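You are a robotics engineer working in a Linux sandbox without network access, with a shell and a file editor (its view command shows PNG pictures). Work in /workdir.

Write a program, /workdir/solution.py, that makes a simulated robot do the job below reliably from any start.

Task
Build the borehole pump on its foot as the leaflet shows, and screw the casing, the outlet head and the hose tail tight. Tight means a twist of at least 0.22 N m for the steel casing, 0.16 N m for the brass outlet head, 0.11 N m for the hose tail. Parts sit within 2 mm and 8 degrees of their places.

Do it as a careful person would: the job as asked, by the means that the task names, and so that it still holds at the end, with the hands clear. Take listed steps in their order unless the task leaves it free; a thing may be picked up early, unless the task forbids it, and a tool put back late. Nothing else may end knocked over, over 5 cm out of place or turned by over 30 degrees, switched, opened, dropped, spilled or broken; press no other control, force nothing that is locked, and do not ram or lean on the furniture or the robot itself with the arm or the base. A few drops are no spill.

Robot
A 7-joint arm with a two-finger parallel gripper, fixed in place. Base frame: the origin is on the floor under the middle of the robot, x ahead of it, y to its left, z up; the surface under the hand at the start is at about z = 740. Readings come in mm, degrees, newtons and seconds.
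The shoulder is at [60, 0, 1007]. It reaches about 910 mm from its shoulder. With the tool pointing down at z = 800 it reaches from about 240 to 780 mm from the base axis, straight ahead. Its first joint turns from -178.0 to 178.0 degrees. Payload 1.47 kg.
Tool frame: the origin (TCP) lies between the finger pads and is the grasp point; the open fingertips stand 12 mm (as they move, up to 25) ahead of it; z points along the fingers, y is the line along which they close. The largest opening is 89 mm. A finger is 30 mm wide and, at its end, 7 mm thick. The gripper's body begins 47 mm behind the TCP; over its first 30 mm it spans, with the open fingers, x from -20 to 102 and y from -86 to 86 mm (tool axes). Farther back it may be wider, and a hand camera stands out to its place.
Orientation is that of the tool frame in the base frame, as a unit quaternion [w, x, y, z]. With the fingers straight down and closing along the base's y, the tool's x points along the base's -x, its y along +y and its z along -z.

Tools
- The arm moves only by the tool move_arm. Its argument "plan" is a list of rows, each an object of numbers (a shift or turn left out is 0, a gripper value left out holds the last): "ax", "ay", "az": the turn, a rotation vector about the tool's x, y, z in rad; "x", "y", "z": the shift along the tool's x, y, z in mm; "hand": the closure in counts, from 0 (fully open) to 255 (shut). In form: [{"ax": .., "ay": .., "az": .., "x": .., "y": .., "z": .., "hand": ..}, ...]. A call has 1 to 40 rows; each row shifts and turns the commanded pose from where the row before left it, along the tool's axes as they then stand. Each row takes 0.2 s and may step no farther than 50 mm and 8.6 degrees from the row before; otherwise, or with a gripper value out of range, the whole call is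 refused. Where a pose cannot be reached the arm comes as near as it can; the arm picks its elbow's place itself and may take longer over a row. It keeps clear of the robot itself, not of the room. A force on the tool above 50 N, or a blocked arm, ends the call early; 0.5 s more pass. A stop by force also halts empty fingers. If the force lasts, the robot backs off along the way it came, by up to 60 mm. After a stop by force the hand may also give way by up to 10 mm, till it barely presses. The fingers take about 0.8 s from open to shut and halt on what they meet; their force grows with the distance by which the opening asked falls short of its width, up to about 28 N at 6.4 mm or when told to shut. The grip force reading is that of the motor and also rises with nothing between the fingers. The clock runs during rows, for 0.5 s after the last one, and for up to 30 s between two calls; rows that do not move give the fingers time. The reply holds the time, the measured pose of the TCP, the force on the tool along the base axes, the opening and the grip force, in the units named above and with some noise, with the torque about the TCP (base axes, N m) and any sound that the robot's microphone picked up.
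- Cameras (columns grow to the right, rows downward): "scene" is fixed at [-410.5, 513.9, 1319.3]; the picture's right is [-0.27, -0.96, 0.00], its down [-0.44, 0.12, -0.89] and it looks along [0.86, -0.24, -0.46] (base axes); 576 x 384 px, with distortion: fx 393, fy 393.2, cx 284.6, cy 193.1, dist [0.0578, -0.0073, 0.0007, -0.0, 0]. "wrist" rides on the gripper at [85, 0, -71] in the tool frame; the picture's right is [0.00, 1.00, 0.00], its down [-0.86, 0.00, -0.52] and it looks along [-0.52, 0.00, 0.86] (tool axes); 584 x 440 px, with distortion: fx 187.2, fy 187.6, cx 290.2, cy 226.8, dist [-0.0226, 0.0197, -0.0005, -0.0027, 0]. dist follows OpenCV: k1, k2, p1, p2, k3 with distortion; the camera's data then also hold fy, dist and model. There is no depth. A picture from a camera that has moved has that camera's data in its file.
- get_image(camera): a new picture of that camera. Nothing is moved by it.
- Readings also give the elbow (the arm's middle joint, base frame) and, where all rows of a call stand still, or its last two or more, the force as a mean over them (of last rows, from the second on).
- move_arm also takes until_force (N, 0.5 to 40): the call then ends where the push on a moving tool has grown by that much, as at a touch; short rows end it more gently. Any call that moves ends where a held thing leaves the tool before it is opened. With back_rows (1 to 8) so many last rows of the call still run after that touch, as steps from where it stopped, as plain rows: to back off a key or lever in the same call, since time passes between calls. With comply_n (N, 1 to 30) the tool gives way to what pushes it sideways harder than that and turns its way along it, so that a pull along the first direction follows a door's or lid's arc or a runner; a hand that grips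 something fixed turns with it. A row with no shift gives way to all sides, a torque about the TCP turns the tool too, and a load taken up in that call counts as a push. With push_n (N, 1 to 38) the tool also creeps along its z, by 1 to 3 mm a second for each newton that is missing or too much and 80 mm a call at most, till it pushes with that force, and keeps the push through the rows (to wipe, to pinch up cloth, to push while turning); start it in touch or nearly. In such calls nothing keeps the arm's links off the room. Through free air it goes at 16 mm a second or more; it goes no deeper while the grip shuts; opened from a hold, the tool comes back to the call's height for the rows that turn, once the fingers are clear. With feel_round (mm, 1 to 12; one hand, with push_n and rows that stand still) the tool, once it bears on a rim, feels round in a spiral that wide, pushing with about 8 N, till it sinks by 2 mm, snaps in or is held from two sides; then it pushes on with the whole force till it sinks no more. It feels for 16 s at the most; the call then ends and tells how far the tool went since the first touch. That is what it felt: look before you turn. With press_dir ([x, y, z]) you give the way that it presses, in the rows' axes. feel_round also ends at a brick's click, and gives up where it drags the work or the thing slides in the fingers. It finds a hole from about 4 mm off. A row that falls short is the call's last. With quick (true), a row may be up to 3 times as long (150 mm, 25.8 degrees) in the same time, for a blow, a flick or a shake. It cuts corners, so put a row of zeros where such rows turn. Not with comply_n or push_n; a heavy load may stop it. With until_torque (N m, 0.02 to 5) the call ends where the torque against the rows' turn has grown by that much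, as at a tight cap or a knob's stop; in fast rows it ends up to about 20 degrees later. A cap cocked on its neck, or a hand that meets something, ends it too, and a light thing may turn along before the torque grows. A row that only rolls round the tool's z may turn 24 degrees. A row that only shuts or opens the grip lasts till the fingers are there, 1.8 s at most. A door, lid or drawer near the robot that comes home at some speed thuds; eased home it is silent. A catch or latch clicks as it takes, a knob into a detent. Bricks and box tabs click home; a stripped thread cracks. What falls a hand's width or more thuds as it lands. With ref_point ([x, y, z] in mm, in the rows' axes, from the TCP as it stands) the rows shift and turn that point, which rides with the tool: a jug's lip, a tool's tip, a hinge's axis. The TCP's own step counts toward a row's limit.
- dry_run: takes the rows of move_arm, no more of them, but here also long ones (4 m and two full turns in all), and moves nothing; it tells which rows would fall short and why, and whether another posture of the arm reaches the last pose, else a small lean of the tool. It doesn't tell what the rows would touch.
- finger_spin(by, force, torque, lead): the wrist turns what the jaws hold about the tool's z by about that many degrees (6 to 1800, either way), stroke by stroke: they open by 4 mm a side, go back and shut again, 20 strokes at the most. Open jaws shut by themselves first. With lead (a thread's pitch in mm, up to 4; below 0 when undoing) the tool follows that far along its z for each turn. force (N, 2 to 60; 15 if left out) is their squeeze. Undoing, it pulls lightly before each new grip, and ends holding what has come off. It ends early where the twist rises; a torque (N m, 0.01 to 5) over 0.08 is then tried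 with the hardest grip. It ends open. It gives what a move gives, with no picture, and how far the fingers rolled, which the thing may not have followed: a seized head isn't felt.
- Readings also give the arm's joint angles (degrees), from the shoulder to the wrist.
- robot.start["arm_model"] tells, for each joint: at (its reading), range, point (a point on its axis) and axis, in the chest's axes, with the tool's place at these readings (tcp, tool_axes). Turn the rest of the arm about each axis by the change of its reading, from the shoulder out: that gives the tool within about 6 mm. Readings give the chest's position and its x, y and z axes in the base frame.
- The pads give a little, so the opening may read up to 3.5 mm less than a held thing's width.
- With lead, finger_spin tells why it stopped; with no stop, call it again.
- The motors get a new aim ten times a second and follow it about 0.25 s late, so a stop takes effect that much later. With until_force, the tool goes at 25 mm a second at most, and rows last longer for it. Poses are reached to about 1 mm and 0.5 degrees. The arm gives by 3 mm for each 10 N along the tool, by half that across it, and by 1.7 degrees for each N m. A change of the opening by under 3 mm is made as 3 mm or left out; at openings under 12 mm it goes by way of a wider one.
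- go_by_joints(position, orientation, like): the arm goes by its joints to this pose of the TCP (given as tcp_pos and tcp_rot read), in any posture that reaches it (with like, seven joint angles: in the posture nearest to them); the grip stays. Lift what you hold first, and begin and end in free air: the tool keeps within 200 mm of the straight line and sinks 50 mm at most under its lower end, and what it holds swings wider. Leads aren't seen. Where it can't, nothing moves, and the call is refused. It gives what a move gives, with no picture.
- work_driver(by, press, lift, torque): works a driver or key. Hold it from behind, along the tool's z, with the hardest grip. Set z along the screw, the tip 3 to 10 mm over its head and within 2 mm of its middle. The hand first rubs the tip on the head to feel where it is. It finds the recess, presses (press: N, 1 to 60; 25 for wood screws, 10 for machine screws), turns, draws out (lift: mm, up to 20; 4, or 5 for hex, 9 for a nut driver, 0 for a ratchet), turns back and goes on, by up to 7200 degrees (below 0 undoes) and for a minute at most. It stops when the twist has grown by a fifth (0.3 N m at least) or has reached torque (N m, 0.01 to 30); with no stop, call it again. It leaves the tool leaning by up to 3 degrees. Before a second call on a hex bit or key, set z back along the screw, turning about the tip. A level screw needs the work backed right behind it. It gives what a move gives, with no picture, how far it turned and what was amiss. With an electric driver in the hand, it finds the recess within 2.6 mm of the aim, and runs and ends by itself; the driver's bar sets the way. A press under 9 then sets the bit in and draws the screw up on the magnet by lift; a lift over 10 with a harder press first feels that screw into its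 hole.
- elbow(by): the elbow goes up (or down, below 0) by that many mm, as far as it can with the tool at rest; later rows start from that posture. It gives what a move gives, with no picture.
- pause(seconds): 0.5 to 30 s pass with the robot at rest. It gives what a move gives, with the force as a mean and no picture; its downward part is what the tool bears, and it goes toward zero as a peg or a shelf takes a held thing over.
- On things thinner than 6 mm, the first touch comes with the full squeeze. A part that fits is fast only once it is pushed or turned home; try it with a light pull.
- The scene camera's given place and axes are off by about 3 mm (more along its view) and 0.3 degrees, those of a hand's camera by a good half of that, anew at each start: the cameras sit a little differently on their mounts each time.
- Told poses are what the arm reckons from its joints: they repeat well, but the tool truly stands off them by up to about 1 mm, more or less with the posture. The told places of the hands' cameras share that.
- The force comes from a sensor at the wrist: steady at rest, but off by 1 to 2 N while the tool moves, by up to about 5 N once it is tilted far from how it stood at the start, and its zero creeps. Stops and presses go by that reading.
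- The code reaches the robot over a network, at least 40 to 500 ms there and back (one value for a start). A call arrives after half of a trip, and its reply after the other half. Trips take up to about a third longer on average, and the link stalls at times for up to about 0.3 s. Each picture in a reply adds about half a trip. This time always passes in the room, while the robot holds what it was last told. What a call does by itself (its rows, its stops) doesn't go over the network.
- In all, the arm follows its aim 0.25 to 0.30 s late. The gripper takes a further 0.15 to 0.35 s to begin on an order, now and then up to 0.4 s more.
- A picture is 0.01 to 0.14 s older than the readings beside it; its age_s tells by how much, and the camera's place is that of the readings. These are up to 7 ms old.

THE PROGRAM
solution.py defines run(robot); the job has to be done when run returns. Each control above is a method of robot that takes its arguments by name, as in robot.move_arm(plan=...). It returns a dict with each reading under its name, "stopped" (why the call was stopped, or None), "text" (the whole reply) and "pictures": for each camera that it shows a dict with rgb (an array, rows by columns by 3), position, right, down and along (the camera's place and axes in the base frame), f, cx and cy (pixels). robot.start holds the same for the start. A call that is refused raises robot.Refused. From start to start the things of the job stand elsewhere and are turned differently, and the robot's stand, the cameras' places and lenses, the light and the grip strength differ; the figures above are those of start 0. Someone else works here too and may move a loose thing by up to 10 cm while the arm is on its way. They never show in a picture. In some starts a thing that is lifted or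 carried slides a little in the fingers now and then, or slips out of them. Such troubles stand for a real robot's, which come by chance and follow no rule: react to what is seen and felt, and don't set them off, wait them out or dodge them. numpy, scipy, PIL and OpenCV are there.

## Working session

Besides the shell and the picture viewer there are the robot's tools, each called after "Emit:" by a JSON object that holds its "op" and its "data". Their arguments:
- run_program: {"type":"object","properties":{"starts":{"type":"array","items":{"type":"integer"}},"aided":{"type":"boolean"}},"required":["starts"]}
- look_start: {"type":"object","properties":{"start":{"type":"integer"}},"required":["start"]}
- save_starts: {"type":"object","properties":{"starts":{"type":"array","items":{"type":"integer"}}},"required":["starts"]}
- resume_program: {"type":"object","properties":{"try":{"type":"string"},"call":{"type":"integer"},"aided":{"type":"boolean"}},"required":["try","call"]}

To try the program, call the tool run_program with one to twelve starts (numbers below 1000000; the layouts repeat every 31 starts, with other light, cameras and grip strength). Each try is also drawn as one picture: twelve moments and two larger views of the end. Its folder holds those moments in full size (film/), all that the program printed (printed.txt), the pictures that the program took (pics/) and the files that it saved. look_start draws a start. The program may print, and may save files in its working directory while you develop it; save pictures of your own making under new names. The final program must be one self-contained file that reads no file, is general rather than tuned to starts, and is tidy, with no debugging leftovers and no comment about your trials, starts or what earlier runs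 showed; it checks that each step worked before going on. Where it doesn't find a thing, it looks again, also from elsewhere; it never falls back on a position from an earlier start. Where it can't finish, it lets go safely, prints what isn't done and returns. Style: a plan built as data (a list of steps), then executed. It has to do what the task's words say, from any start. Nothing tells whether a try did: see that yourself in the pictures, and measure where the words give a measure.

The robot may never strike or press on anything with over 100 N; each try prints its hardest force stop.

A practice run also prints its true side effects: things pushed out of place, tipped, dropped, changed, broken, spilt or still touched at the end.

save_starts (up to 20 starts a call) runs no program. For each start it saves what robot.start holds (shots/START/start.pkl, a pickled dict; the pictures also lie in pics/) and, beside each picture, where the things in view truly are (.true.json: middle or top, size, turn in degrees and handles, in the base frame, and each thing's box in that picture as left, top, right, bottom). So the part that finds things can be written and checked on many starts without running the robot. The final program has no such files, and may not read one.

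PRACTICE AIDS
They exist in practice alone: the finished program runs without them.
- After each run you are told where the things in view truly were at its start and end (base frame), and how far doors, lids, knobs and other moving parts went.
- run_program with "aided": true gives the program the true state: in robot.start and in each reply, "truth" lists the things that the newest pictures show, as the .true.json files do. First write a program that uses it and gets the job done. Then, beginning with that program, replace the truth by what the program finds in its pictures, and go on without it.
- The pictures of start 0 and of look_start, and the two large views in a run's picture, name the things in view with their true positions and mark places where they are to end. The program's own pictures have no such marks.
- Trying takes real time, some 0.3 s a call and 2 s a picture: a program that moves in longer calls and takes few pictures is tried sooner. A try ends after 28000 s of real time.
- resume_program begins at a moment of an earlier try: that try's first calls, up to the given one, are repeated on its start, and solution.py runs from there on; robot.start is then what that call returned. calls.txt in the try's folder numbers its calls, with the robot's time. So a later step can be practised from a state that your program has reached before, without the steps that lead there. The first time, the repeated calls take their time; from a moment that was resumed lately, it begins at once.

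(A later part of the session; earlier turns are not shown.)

View /workdir/tmp/a.png

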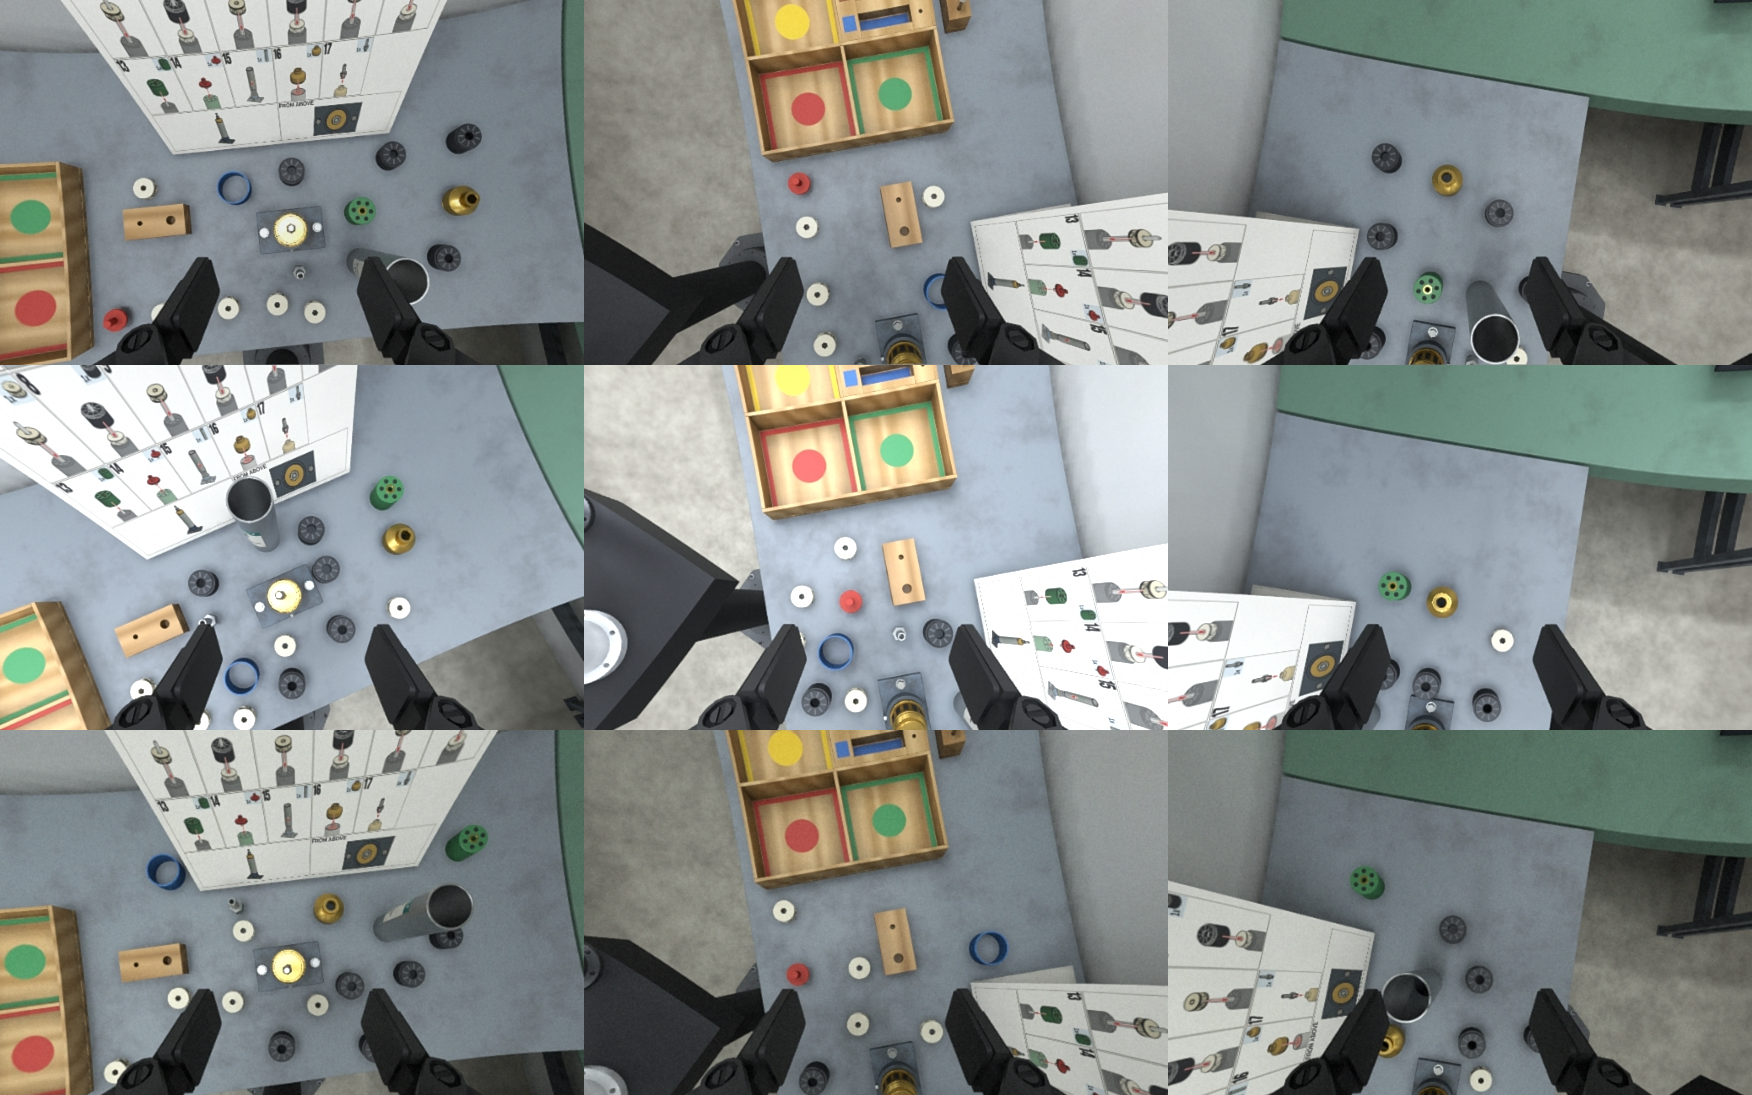

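View /workdir/tmp/b.png

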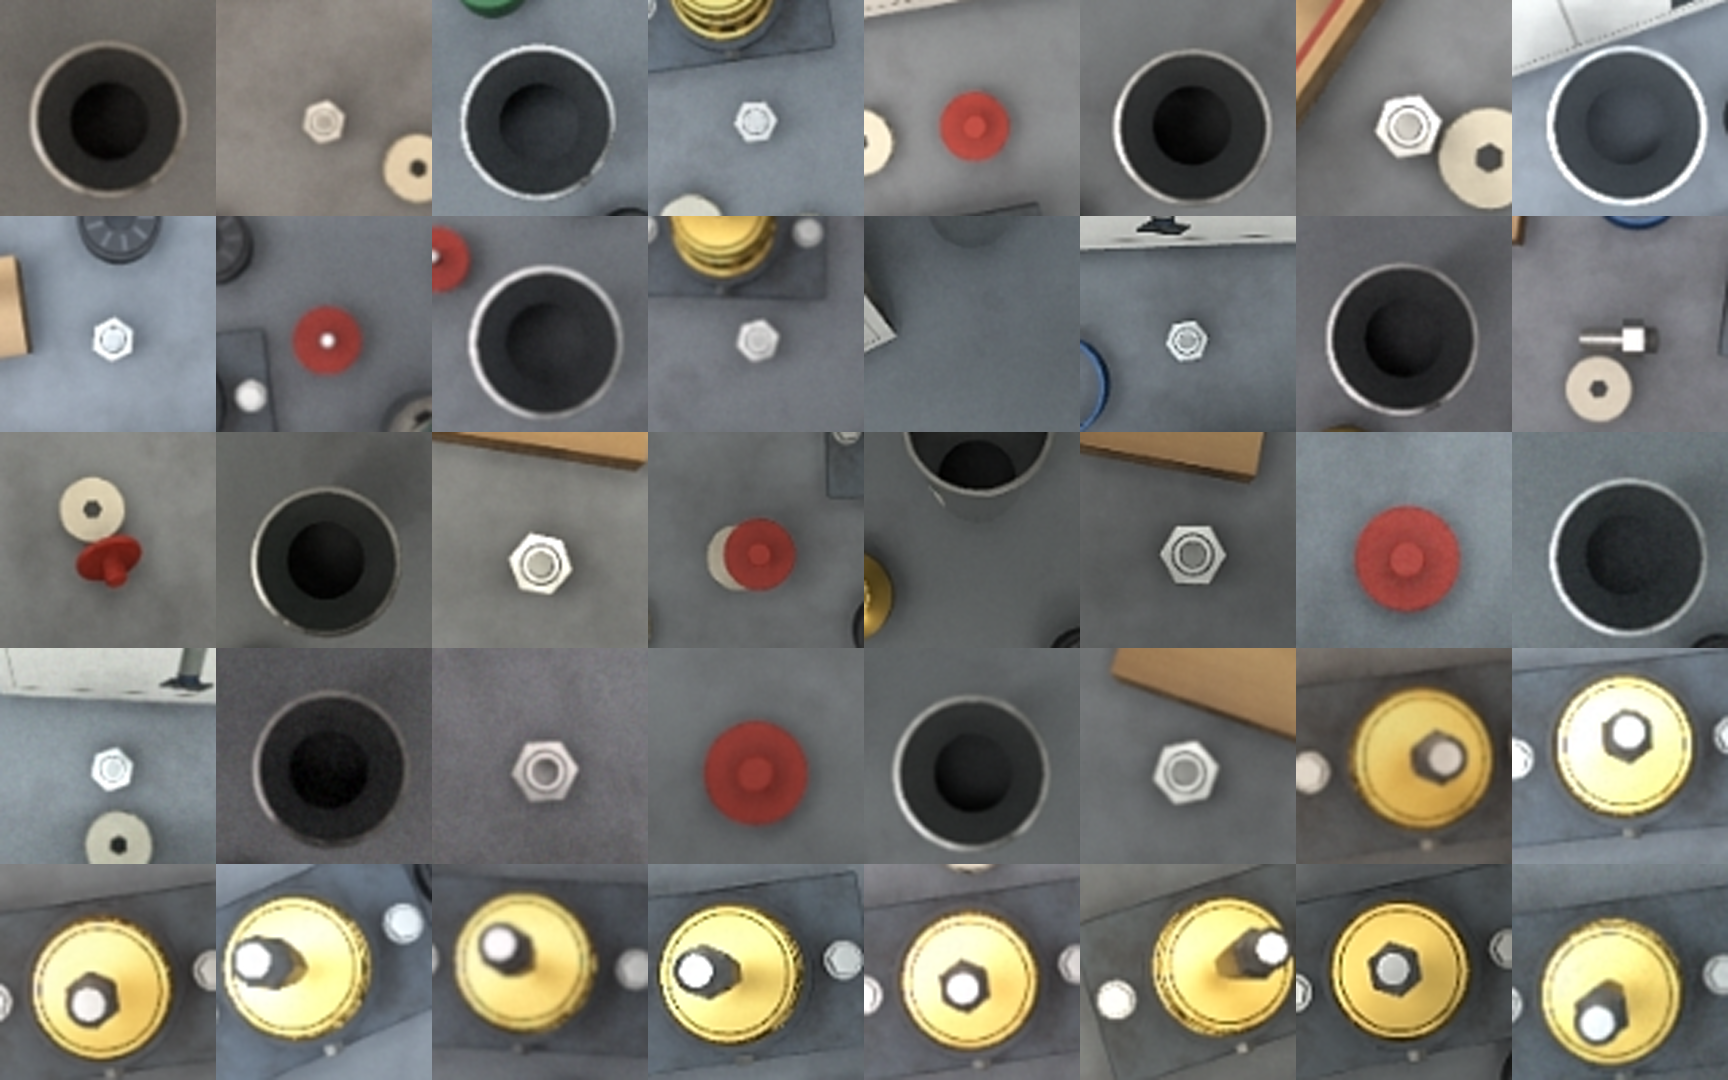

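```bash
cd /workdir && ls && cat src/a_geometry.py
```

```text
dev
pics
runs
shots
solution.py
src
start0
tmp
"""Builds the borehole pump on its foot and screws the casing, outlet head and hose tail tight.

Lengths are in mm and angles in degrees, in the base frame unless a name says otherwise.
"""
from dataclasses import dataclass, field, replace

import cv2
import numpy as np
from scipy import ndimage
from scipy.optimize import least_squares
from scipy.spatial.transform import Rotation

TABLE = 740.0
UP = np.array([0.0, 0.0, 1.0])
SHOULDER = np.array([60.0, 0.0, 0.0])
CAMERA = np.array([85.0, 0.0, -71.0])   # the wrist camera in the tool frame
LEAN = 33.0   # at this lean the camera looks straight down and the shaft passes the palm


class Trouble(Exception):
    """A step did not work out; the message says what was seen or felt."""


# ---------------------------------------------------------------- geometry

def wrap(angle, period=360.0):
    return (angle + period / 2) % period - period / 2


def heading(angle):
    return np.array([np.cos(np.radians(angle)), np.sin(np.radians(angle)), 0.0])


def bearing(vector):
    return float(np.degrees(np.arctan2(vector[1], vector[0])))


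def turn(rotation_vector):
    return cv2.Rodrigues(np.radians(np.asarray(rotation_vector, float)))[0]


def apart(a, b):
    """Distance seen from above."""
    return float(np.hypot(a[0] - b[0], a[1] - b[1]))


def at_height(point, z):
    return np.array([point[0], point[1], z], float)


def fingertip(opening):
    """How far the fingertips stand ahead of the TCP; they swing on 55 mm links."""
    return float(np.sqrt(55 ** 2 - (opening / 2 - 9) ** 2) - 30)


@dataclass(frozen=True)
class Pose:
    """A tool pose with the fingers closing level.

    yaw is the direction of the camera's side; lean swings the fingers towards that side.
    """
    at: np.ndarray
    yaw: float
    lean: float

    @property
    def axes(self):
        return turn([0, 0, self.yaw]) @ np.diag([1.0, -1.0, -1.0]) @ turn([0, self.lean, 0])

    @staticmethod
    def placing(tool_point, point, yaw, lean):
        """The pose that brings a point of the tool frame to a point in the room."""
        return Pose(point - Pose(point, yaw, lean).axes @ tool_point, yaw, lean)

    def raised(self, by):
        return replace(self, at=self.at + by * UP)

    def at_height(self, z):
        return replace(self, at=at_height(self.at, z))

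    def way_to(self, goal, step=40.0, swing=7.5):
        """Poses up to goal. Long ways curve round the shoulder; the wrist never winds past its stop."""
        a, b = self.at - SHOULDER, goal.at - SHOULDER
        sweep = wrap(bearing(b) - bearing(a))
        spin = sweep + wrap(goal.yaw - bearing(b)) - wrap(self.yaw - bearing(a))
        tip = goal.lean - self.lean
        length = np.linalg.norm(b - a) * (1 + np.radians(sweep) ** 2 / 6)
        count = int(max(1, np.ceil(length / step), np.ceil(np.hypot(spin, tip) / swing)))
        way = []
        for f in np.arange(1, count + 1) / count:
            radius = (1 - f) * np.hypot(*a[:2]) + f * np.hypot(*b[:2])
            point = SHOULDER + radius * heading(bearing(a) + f * sweep) + (a[2] + f * (b[2] - a[2])) * UP
            way.append(Pose(point, self.yaw + f * spin, self.lean + f * tip))
        return way


class Kinematics:
    """The arm's chain, used to judge reach and where the links are."""

    def __init__(self, start):
        model, chest = start["arm_model"], np.array(start["chest position"])
        self.zero, self.limits = np.array(model["at"]), np.array(model["range"])
        self.points, self.tcp = model["point"] + chest, model["tcp"] + chest
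        self.axes = np.array([axis / np.linalg.norm(axis) for axis in np.array(model["axis"])])
        self.tool = Rotation.from_matrix(np.transpose(model["tool_axes"])).as_matrix()

    def forward(self, joints):
        rotation, shift, points, axes = np.eye(3), np.zeros(3), [], []
        for point, axis, angle in zip(self.points, self.axes, joints - self.zero):
            points.append(rotation @ point + shift)
            axes.append(rotation @ axis)
            step = turn(axis * angle)
            shift = shift + rotation @ (point - step @ point)
            rotation = rotation @ step
        return rotation @ self.tcp + shift, rotation @ self.tool, np.array(points), np.array(axes)

    def solve(self, pose):
        """Joint angles for the pose with the elbow up, or None if it is out of reach."""
        facing, axes = bearing(pose.at - SHOULDER), pose.axes
        joints = np.array([facing, 20, 0, 90, 0, 70 - pose.lean / 2, wrap(facing - pose.yaw)])
        for _ in range(40):
            tcp, tool, points, joint_axes = self.forward(joints)
            error = np.r_[pose.at - tcp, 200 * cv2.Rodrigues(axes @ tool.T)[0].ravel(),
                          -200 * np.radians(joints[2])]
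            if np.abs(error).max() < 0.3:
                return joints
            jacobian = np.vstack([np.cross(joint_axes, tcp - points).T, 200 * joint_axes.T, 200 * np.eye(7)[2]])
            step = np.linalg.solve(jacobian.T @ jacobian + 30 * np.eye(7), jacobian.T @ error)
            joints = np.clip(joints + np.degrees(step) / max(1, np.abs(step).max() / 0.4),
                             self.limits[:, 0] + 6, self.limits[:, 1] - 6)
        return None
```

```bash
cd /workdir && cat dev/survey_data.py && cat dev/vis0.py && cat dev/io_.py && cat dev/base.py
```

```text
import sys
def project(cam, P):
    d = np.asarray(P, float) - cam['position']
    z = d @ cam['along']
    x, y = d @ cam['right'] / z, d @ cam['down'] / z
    k1, k2, p1, p2, k3 = cam['dist']
    r2 = x * x + y * y
    g = 1 + r2 * (k1 + r2 * (k2 + r2 * k3))
    return np.stack([cam['f'] * x * g + cam['cx'], cam['fy'] * y * g + cam['cy']], -1)
def run(robot):
    K = Kinematics(robot.start); st = {}
    k = min(BENCH, key=lambda k: sum(min(apart(t['centre'], c) for c in BENCH[k][2]) for t in robot.start['truth']))
    F = np.array([*BENCH[k][0], TABLE]); b = BENCH[k][1]
    def jump(P):
        q = K.solve(P); x, y, z, w = Rotation.from_matrix(P.axes).as_quat()
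        robot.go_by_joints(position=P.at.tolist(), orientation=[w, x, y, z], like=q.tolist()); st['c'] = P
    def go(P):
        c = st['c']; rows = []
        for n in c.way_to(P):
            d = c.axes.T @ (n.at - c.at); rv = cv2.Rodrigues(c.axes.T @ n.axes)[0].ravel()
            rows.append(dict(zip(('x', 'y', 'z', 'ax', 'ay', 'az'), np.r_[d, rv].tolist()))); c = n
        for i in range(0, len(rows), 40): r = robot.move_arm(plan=rows[i:i + 40])
        st['c'] = P; e = np.linalg.norm(r['tcp_pos'] - P.at); st['q'] = r['joint angles']
        if e > 2.5 or r['stopped']: print('short', e, r['stopped'], r['joint angles'])
    def shot(): robot.get_image(camera='wrist')
    e1, e2 = heading(b), heading(b + 90); az = bearing(F - SHOULDER)
    jump(Pose.placing(CAMERA, F + 360 * UP, az, LEAN)); shot()
    go(Pose.placing(CAMERA, F + 270 * UP, az, LEAN)); shot()
    for dy in (0, 120, -120):
        go(Pose(F + 195 * UP, az + dy, 0)); shot()
    go(Pose.placing(CAMERA, F + 275 * UP, az - 90, 0)); shot()
    go(Pose.placing(CAMERA, F + 275 * UP, az + 90, 0)); shot()
    for v, s in ((-40, 1), (220, 1), (40, -1), (-240, -1)):
        go(Pose.placing(CAMERA, F + 350 * UP + v * e2 - 10 * e1, b + s * 80, LEAN)); shot()
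    for t in BENCH[k][3]:
        p = np.array(t[1]); a = bearing(p - SHOULDER); r = apart(p, SHOULDER)
        p = SHOULDER + min(r, 800) * heading(a); yaw = a if r > 420 else a + 90
        P = Pose.placing(CAMERA, at_height(p, TABLE + t[2]), yaw, LEAN)
        go(P.at_height(1000)); go(P); shot(); go(P.at_height(1000))
    print(k, st['q'])
from scipy.optimize import least_squares
from scipy.ndimage import map_coordinates
TABLE = 740.0
PROFILE = {
    'foot': [(30, 18), (30, 23), (27.4, 23), (27.4, 47), (24.5, 47), (24.5, 60), (23, 60), (23, 63)],
    'screen': [(30, 0), (30, 22)],
    'impeller': [(19.4, 0), (19.4, 11)],
    'diffuser': [(24.5, 0), (24.5, 19.5), (21.5, 22)],
    'guide': [(24.5, 0), (24.5, 29), (23.5, 30)],
    'poppet': [(3.5, 0), (3.5, 12), (20, 13), (20, 16), (6.2, 17), (6.2, 30)],
    'casing': [(27.5, 0), (27.5, 144)],
    'head': [(24.5, 0), (24.5, 5), (27.6, 5), (27.6, 18), (13, 28), (13, 35.6)],
    'tail': [(8, 0), (8, 9), (12, 9), (12, 20), (6.7, 20), (6.7, 46)],
}
ANG = np.linspace(0, 2 * np.pi, 72, endpoint=False)
def ring(r, z): return np.stack([r * np.cos(ANG), r * np.sin(ANG), np.full(len(ANG), float(z))], -1)

def outline(cam, profile, p, R, gap=2.0):
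    rings = [ring(*x) for x in profile]
    hulls = []
    for a, b in zip(rings, rings[1:] or rings):
        P = np.vstack([a, b]); uv = project(cam, p + P @ R.T).astype(np.float32)
        i = cv2.convexHull(uv, returnPoints=False).ravel()
        hulls.append((P[i], uv[i]))
    pts, nrm = [], []
    for k, (P, uv) in enumerate(hulls):
        P, uv = np.vstack([P, P[:1]]), np.vstack([uv, uv[:1]])
        e = np.diff(uv, axis=0); L = np.hypot(*e.T) + 1e-9; s = np.r_[0, np.cumsum(L)]
        t = np.arange(0.5, s[-1], gap); i = np.searchsorted(s, t) - 1; f = ((t - s[i]) / L[i])[:, None]
        Q = P[i] * (1 - f) + P[i + 1] * f; q = uv[i] * (1 - f) + uv[i + 1] * f
        n = np.stack([e[i, 1], -e[i, 0]], -1) / L[i, None]
        keep = [all(cv2.pointPolygonTest(h, (float(x), float(y)), True) < (0.05 if j > k else -0.05) for j, (_, h) in enumerate(hulls) if j != k) for x, y in q]
        pts.append(Q[keep]); nrm.append(n[keep])
    return np.vstack(pts), np.vstack(nrm)

def edges(f, uv, n, reach):
    t = np.arange(-reach - 1.5, reach + 1.51, 0.5)
    q = uv[:, None] + t[:, None] * n[:, None]
    v = map_coordinates(f, [q[..., 1], q[..., 0]], order=1, mode='nearest')
    g = v[:, :-4] - v[:, 4:]; t = t[2:-2]
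    i = np.clip((g * np.exp(-0.5 * (t / (1.5 * reach)) ** 2)).argmax(1), 1, len(t) - 2); k = np.arange(len(uv))
    a, b, c = g[k, i - 1], g[k, i], g[k, i + 1]
    d = np.clip(0.5 * (a - c) / np.minimum(a - 2 * b + c, -1e-9), -1, 1)
    return uv + (t[i] + 0.5 * d)[:, None] * n, b

def channels(cam):
    I = cv2.GaussianBlur(cam['rgb'].astype(np.float32), (0, 0), 0.6) + 6
    return I
import json,pickle,numpy as np,cv2
def loadpic(path):
    c=json.load(open(path[:-4]+'.json'))
    for k in('position','right','down','along','dist'): c[k]=np.array(c[k],float)
    c['rgb']=cv2.imread(path)[...,::-1].copy()
    return c
def start(s): return pickle.load(open(f'/workdir/shots/{s}/start.pkl','rb'))
def truth(s):
    T={}
    for c in('scene','wrist'):
        for t in json.load(open(f'/workdir/shots/{s}/pics/000_{c}.true.json'))['things']:
            T[(t['name'],tuple(t['centre']))]=t
    return list(T.values())
import numpy as np, cv2
from scipy.spatial.transform import Rotation as Rot

def project(cam, P):
    d = np.asarray(P, float) - cam['position']
    z = d @ cam['along']
    x, y = d @ cam['right'] / z, d @ cam['down'] / z
    k1, k2, p1, p2, k3 = cam['dist']
    r2 = x * x + y * y
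    g = 1 + r2 * (k1 + r2 * (k2 + r2 * k3))
    u = x * g + 2 * p1 * x * y + p2 * (r2 + 2 * x * x)
    v = y * g + p1 * (r2 + 2 * y * y) + 2 * p2 * x * y
    return np.stack([cam['f'] * u + cam['cx'], cam['fy'] * v + cam['cy']], -1)

def rays(cam, uv):
    uv = np.asarray(uv, float)
    K = np.array([[cam['f'], 0, cam['cx']], [0, cam['fy'], cam['cy']], [0, 0, 1]])
    n = cv2.undistortPointsIter(uv.reshape(-1, 1, 2), K, np.asarray(cam['dist'], float), None, None, (3, 30, 1e-9)).reshape(uv.shape)
    return n[..., :1] * cam['right'] + n[..., 1:] * cam['down'] + cam['along']

def on_plane(cam, uv, z):
    d = rays(cam, uv)
    return cam['position'] + d * ((z - cam['position'][2]) / d[..., 2:])

def triangulate(cams, uvs):
    A = np.zeros((3, 3)); b = np.zeros(3)
    for c, uv in zip(cams, uvs):
        d = rays(c, np.array(uv, float)); d /= np.linalg.norm(d)
        M = np.eye(3) - np.outer(d, d); A += M; b += M @ c['position']
    return np.linalg.solve(A, b)

def pose_of(r):
    w, x, y, z = r['tcp_rot']
    return np.array(r['tcp_pos'], float), Rot.from_quat([x, y, z, w]).as_matrix()

def down(yaw):
    "fingers down, camera side (tool x) towards yaw degrees"
    c, s = np.cos(np.radians(yaw)), np.sin(np.radians(yaw))
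    return np.array([[c, s, 0], [s, -c, 0], [0, 0, -1.0]])

def rows_to(p0, R0, p1, R1, step=45, turn=8):
    rv = Rot.from_matrix(R0.T @ R1).as_rotvec()
    n = int(max(1, np.ceil(np.linalg.norm(p1 - p0) / step), np.ceil(np.degrees(np.linalg.norm(rv)) / turn)))
    rows = []
    for i in range(n):
        R = R0 @ Rot.from_rotvec(rv * i / n).as_matrix()
        d = R.T @ (p1 - p0) / n
        rows.append(dict(x=float(d[0]), y=float(d[1]), z=float(d[2]), ax=float(rv[0] / n), ay=float(rv[1] / n), az=float(rv[2] / n)))
    return rows
```

```bash
cd /workdir && ls runs start0/pics tmp shots/1 shots/1/pics && cat shots/1/pics/000_scene.true.json | head -60 && cat tmp/t2.py
```

```text
runs:
002_start1
004_start1
005_start1
006_start1
007_start1
008_start0
008_start10
008_start11
008_start13
008_start15
008_start17
008_start18
008_start2
008_start20
008_start28
008_start3
008_start4

shots/1:
pics
start.pkl

shots/1/pics:
000_scene.json
000_scene.png
000_scene.true.json
000_wrist.json
000_wrist.png
000_wrist.true.json

start0/pics:
000_scene.json
000_scene.png
000_wrist.json
000_wrist.png

tmp:
a.png
all_scene0.png
all_scene1.png
all_scene2.png
all_wrist0.png
all_wrist1.png
all_wrist2.png
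b.png
leaf.png
m1.py
m2.py
odd.png
parts.png
s0_scene.png
s0_wrist.png
s1_scene.png
s1_wrist.png
stats.py
stats2.py
t1.py
t2.py
{"time_s": 0.0, "things": [{"name": "blue intake screen", "centre": [615.0, -20.0, 751.0], "size": [60.0, 59.0, 22.0], "yaw": -179.0, "tilt": 0, "foot_top_z": [740.0, 762.0], "box": [224, 227, 248, 248]}, {"name": "cream impeller", "centre": [632.0, 167.0, 746.0], "size": [38.0, 39.0, 11.0], "yaw": 70.0, "tilt": 0, "foot_top_z": [740.0, 751.0], "box": [169, 270, 189, 285]}, {"name": "black diffuser", "centre": [357.0, -69.0, 751.0], "size": [49.0, 49.0, 22.0], "yaw": -123.0, "tilt": 0, "foot_top_z": [740.0, 762.0], "box": [330, 248, 352, 267]}, {"name": "cream impeller", "centre": [383.0, 164.0, 746.0], "size": [38.0, 39.0, 11.0], "yaw": 19.0, "tilt": 0, "foot_top_z": [740.0, 751.0], "box": [270, 307, 291, 324]}, {"name": "black diffuser", "centre": [486.0, -127.0, 751.0], "size": [49.0, 49.0, 22.0], "yaw": 7.0, "tilt": 0, "foot_top_z": [740.0, 762.0], "box": [293, 223, 312, 240]}, {"name": "cream impeller", "centre": [456.0, 206.0, 746.0], "size": [38.0, 39.0, 11.0], "yaw": 48.0, "tilt": 0, "foot_top_z": [740.0, 751.0], "box": [226, 307, 247, 325]}, {"name": "black diffuser", "centre": [490.0, -208.0, 751.0], "size": [49.0, 49.0, 22.0], "yaw": -136.0, "tilt": 0, "foot_top_z": [740.0, 762.0], "box": [306, 209, 325, 225]}, {"name": "cream impeller", "centre": [638.0, 246.0, 746.0], "size": [38.0, 39.0, 11.0], "yaw": 98.0, "tilt": 0, "foot_top_z": [740.0, 751.0], "box": [140, 289, 161, 306]}, {"name": "black diffuser", "centre": [372.0, -262.0, 751.0], "size": [49.0, 49.0, 22.0], "yaw": -165.0, "tilt": 0, "foot_top_z": [740.0, 762.0], "box": [355, 212, 375, 227]}, {"name": "cream impeller", "centre": [375.0, 31.0, 746.0], "size": [38.0, 39.0, 11.0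], "yaw": -138.0, "tilt": 0, "foot_top_z": [740.0, 751.0], "box": [305, 272, 324, 287]}, {"name": "black diffuser", "centre": [348.0, -158.0, 751.0], "size": [49.0, 49.0, 22.0], "yaw": -70.0, "tilt": 0, "foot_top_z": [740.0, 762.0], "box": [348, 231, 369, 249]}, {"name": "green shaft guide", "centre": [583.0, -229.0, 755.0], "size": [49.0, 49.0, 30.0], "yaw": 51.0, "tilt": 0, "foot_top_z": [740.0, 770.0], "box": [280, 196, 297, 213]}, {"name": "red poppet", "centre": [366.0, 238.0, 755.0], "size": [40.0, 39.0, 30.0], "yaw": -14.0, "tilt": 0, "foot_top_z": [740.0, 770.0], "box": [256, 331, 279, 349]}, {"name": "steel casing", "centre": [560.0, -327.0, 812.0], "size": [55.0, 55.0, 144.0], "yaw": 4.0, "tilt": 0, "foot_top_z": [740.0, 884.0], "box": [302, 147, 323, 201]}, {"name": "brass outlet head", "centre": [590.0, -105.0, 758.0], "size": [55.0, 55.0, 36.0], "yaw": 65.0, "tilt": 0, "foot_top_z": [740.0, 775.0], "box": [257, 213, 273, 232]}, {"name": "hose tail", "centre": [589.0, 375.0, 763.0], "size": [22.0, 25.0, 46.0], "yaw": -6.0, "tilt": 0, "foot_top_z": [740.0, 786.0], "box": [108, 328, 124, 354]}]}exec(open('dev/base.py').read()+open('dev/io_.py').read()+open('dev/vis0.py').read()); import glob
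np.set_printoptions(precision=1,suppress=True)
def warp(c,img,W):
    m=project(c,W).astype(np.float32); ok=((W-c['position'])@c['along'])>0.3*np.linalg.norm(W-c['position'],axis=-1)
    m[~ok]=-10
    return cv2.remap(img,m[...,0],m[...,1],cv2.INTER_LINEAR)
X,Y=np.meshgrid(np.arange(100,1000,3.),np.arange(-700,800,3.),indexing='ij')
out=[];B={};rel=[]
for s in range(31):
    d=start(s); T=truth(s); sc=[]
    for c in d['pictures'].values():
        I=channels(c); f=((I[...,0]*.4+I[...,1]*.6-I[...,2])/I.mean(2)>.5)&(I[...,0]>I[...,1])&(I[...,0]<1.45*I[...,1])
        sc.append(cv2.blur(warp(c,f.astype(np.float32),np.stack([X,Y,X*0+790],-1)),(13,13))-cv2.blur(warp(c,f.astype(np.float32),np.stack([X,Y,X*0+790],-1)),(41,41)))
    S=np.minimum(*sc); h=[t for t in T if 'head' in t['name']][0]['centre']; S[np.hypot(X-h[0],Y-h[1])<50]=-1
    i=np.unravel_index(S.argmax(),S.shape); F=np.array([X[i],Y[i]])
    c=d['pictures']['scene']; o=warp(c,c['rgb'],np.stack([X,Y,X*0+740],-1)).astype(np.float32); c=d['pictures']['wrist']; o=warp(c,c['rgb'],np.stack([X,Y,X*0+740],-1)).astype(np.float32)
    g=cv2.GaussianBlur((o[...,2]-o[...,0])/(o.mean(2)+20),(0,0),1.5); gx,gy=np.gradient(g); w=np.minimum(gx**2+gy**2,.001)*(np.hypot(X-F[0],Y-F[1])<350)
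    a=np.degrees(np.arctan2(gy,gx)); A=np.arange(-70,70,.5); best=[]
    for t in A:
        u=(X-F[0])*np.cos(np.radians(t))+(Y-F[1])*np.sin(np.radians(t)); k=(np.abs((a-t+180)%360-180)<12)&(u<-100)&(u>-330)
        hh=np.histogram(u[k],np.arange(-330,-100,5),weights=w[k])[0]; hh=hh[1:]+hh[:-1]; best.append((hh.max(),-330+5*hh.argmax()+5))
    j=np.argmax([b[0] for b in best]); t=np.radians(A[j]); e1=np.array([np.cos(t),np.sin(t)]); e2=np.array([-e1[1],e1[0]])
    B[s]=(F.tolist(),A[j]); print(s,F,'r %.0f'%np.hypot(F[0]-60,F[1]),'yaw',A[j],'edge',best[j][1],'S %.2f'%S.max())
    for q in T: rel.append((s,q['name'],(q['centre'][:2]-F)@e1,(q['centre'][:2]-F)@e2))
    U,V=np.meshgrid(np.arange(300,-260,-3.5),np.arange(600,-600,-3.5),indexing='ij'); W=np.concatenate([F+U[...,None]*e1+V[...,None]*e2,U[...,None]*0+740],-1)
    c=d['pictures']['wrist']; im=warp(c,c['rgb'],W)[...,::-1].copy(); cv2.putText(im,str(s),(2,14),0,.5,(0,255,255)); out.append(im)
out+= [out[0]*0]*4
cv2.imwrite('tmp/a.png',np.vstack([np.hstack(out[i*5:i*5+5]) for i in range(7)]))
json.dump(B,open('dev/bench.json','w'))
for n in sorted(set(r[1] for r in rel)):
    a=np.array([r[2:] for r in rel if r[1]==n]); print(n,a.min(0),a.max(0),'min dist to foot',np.hypot(*a.T).min().round())
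```

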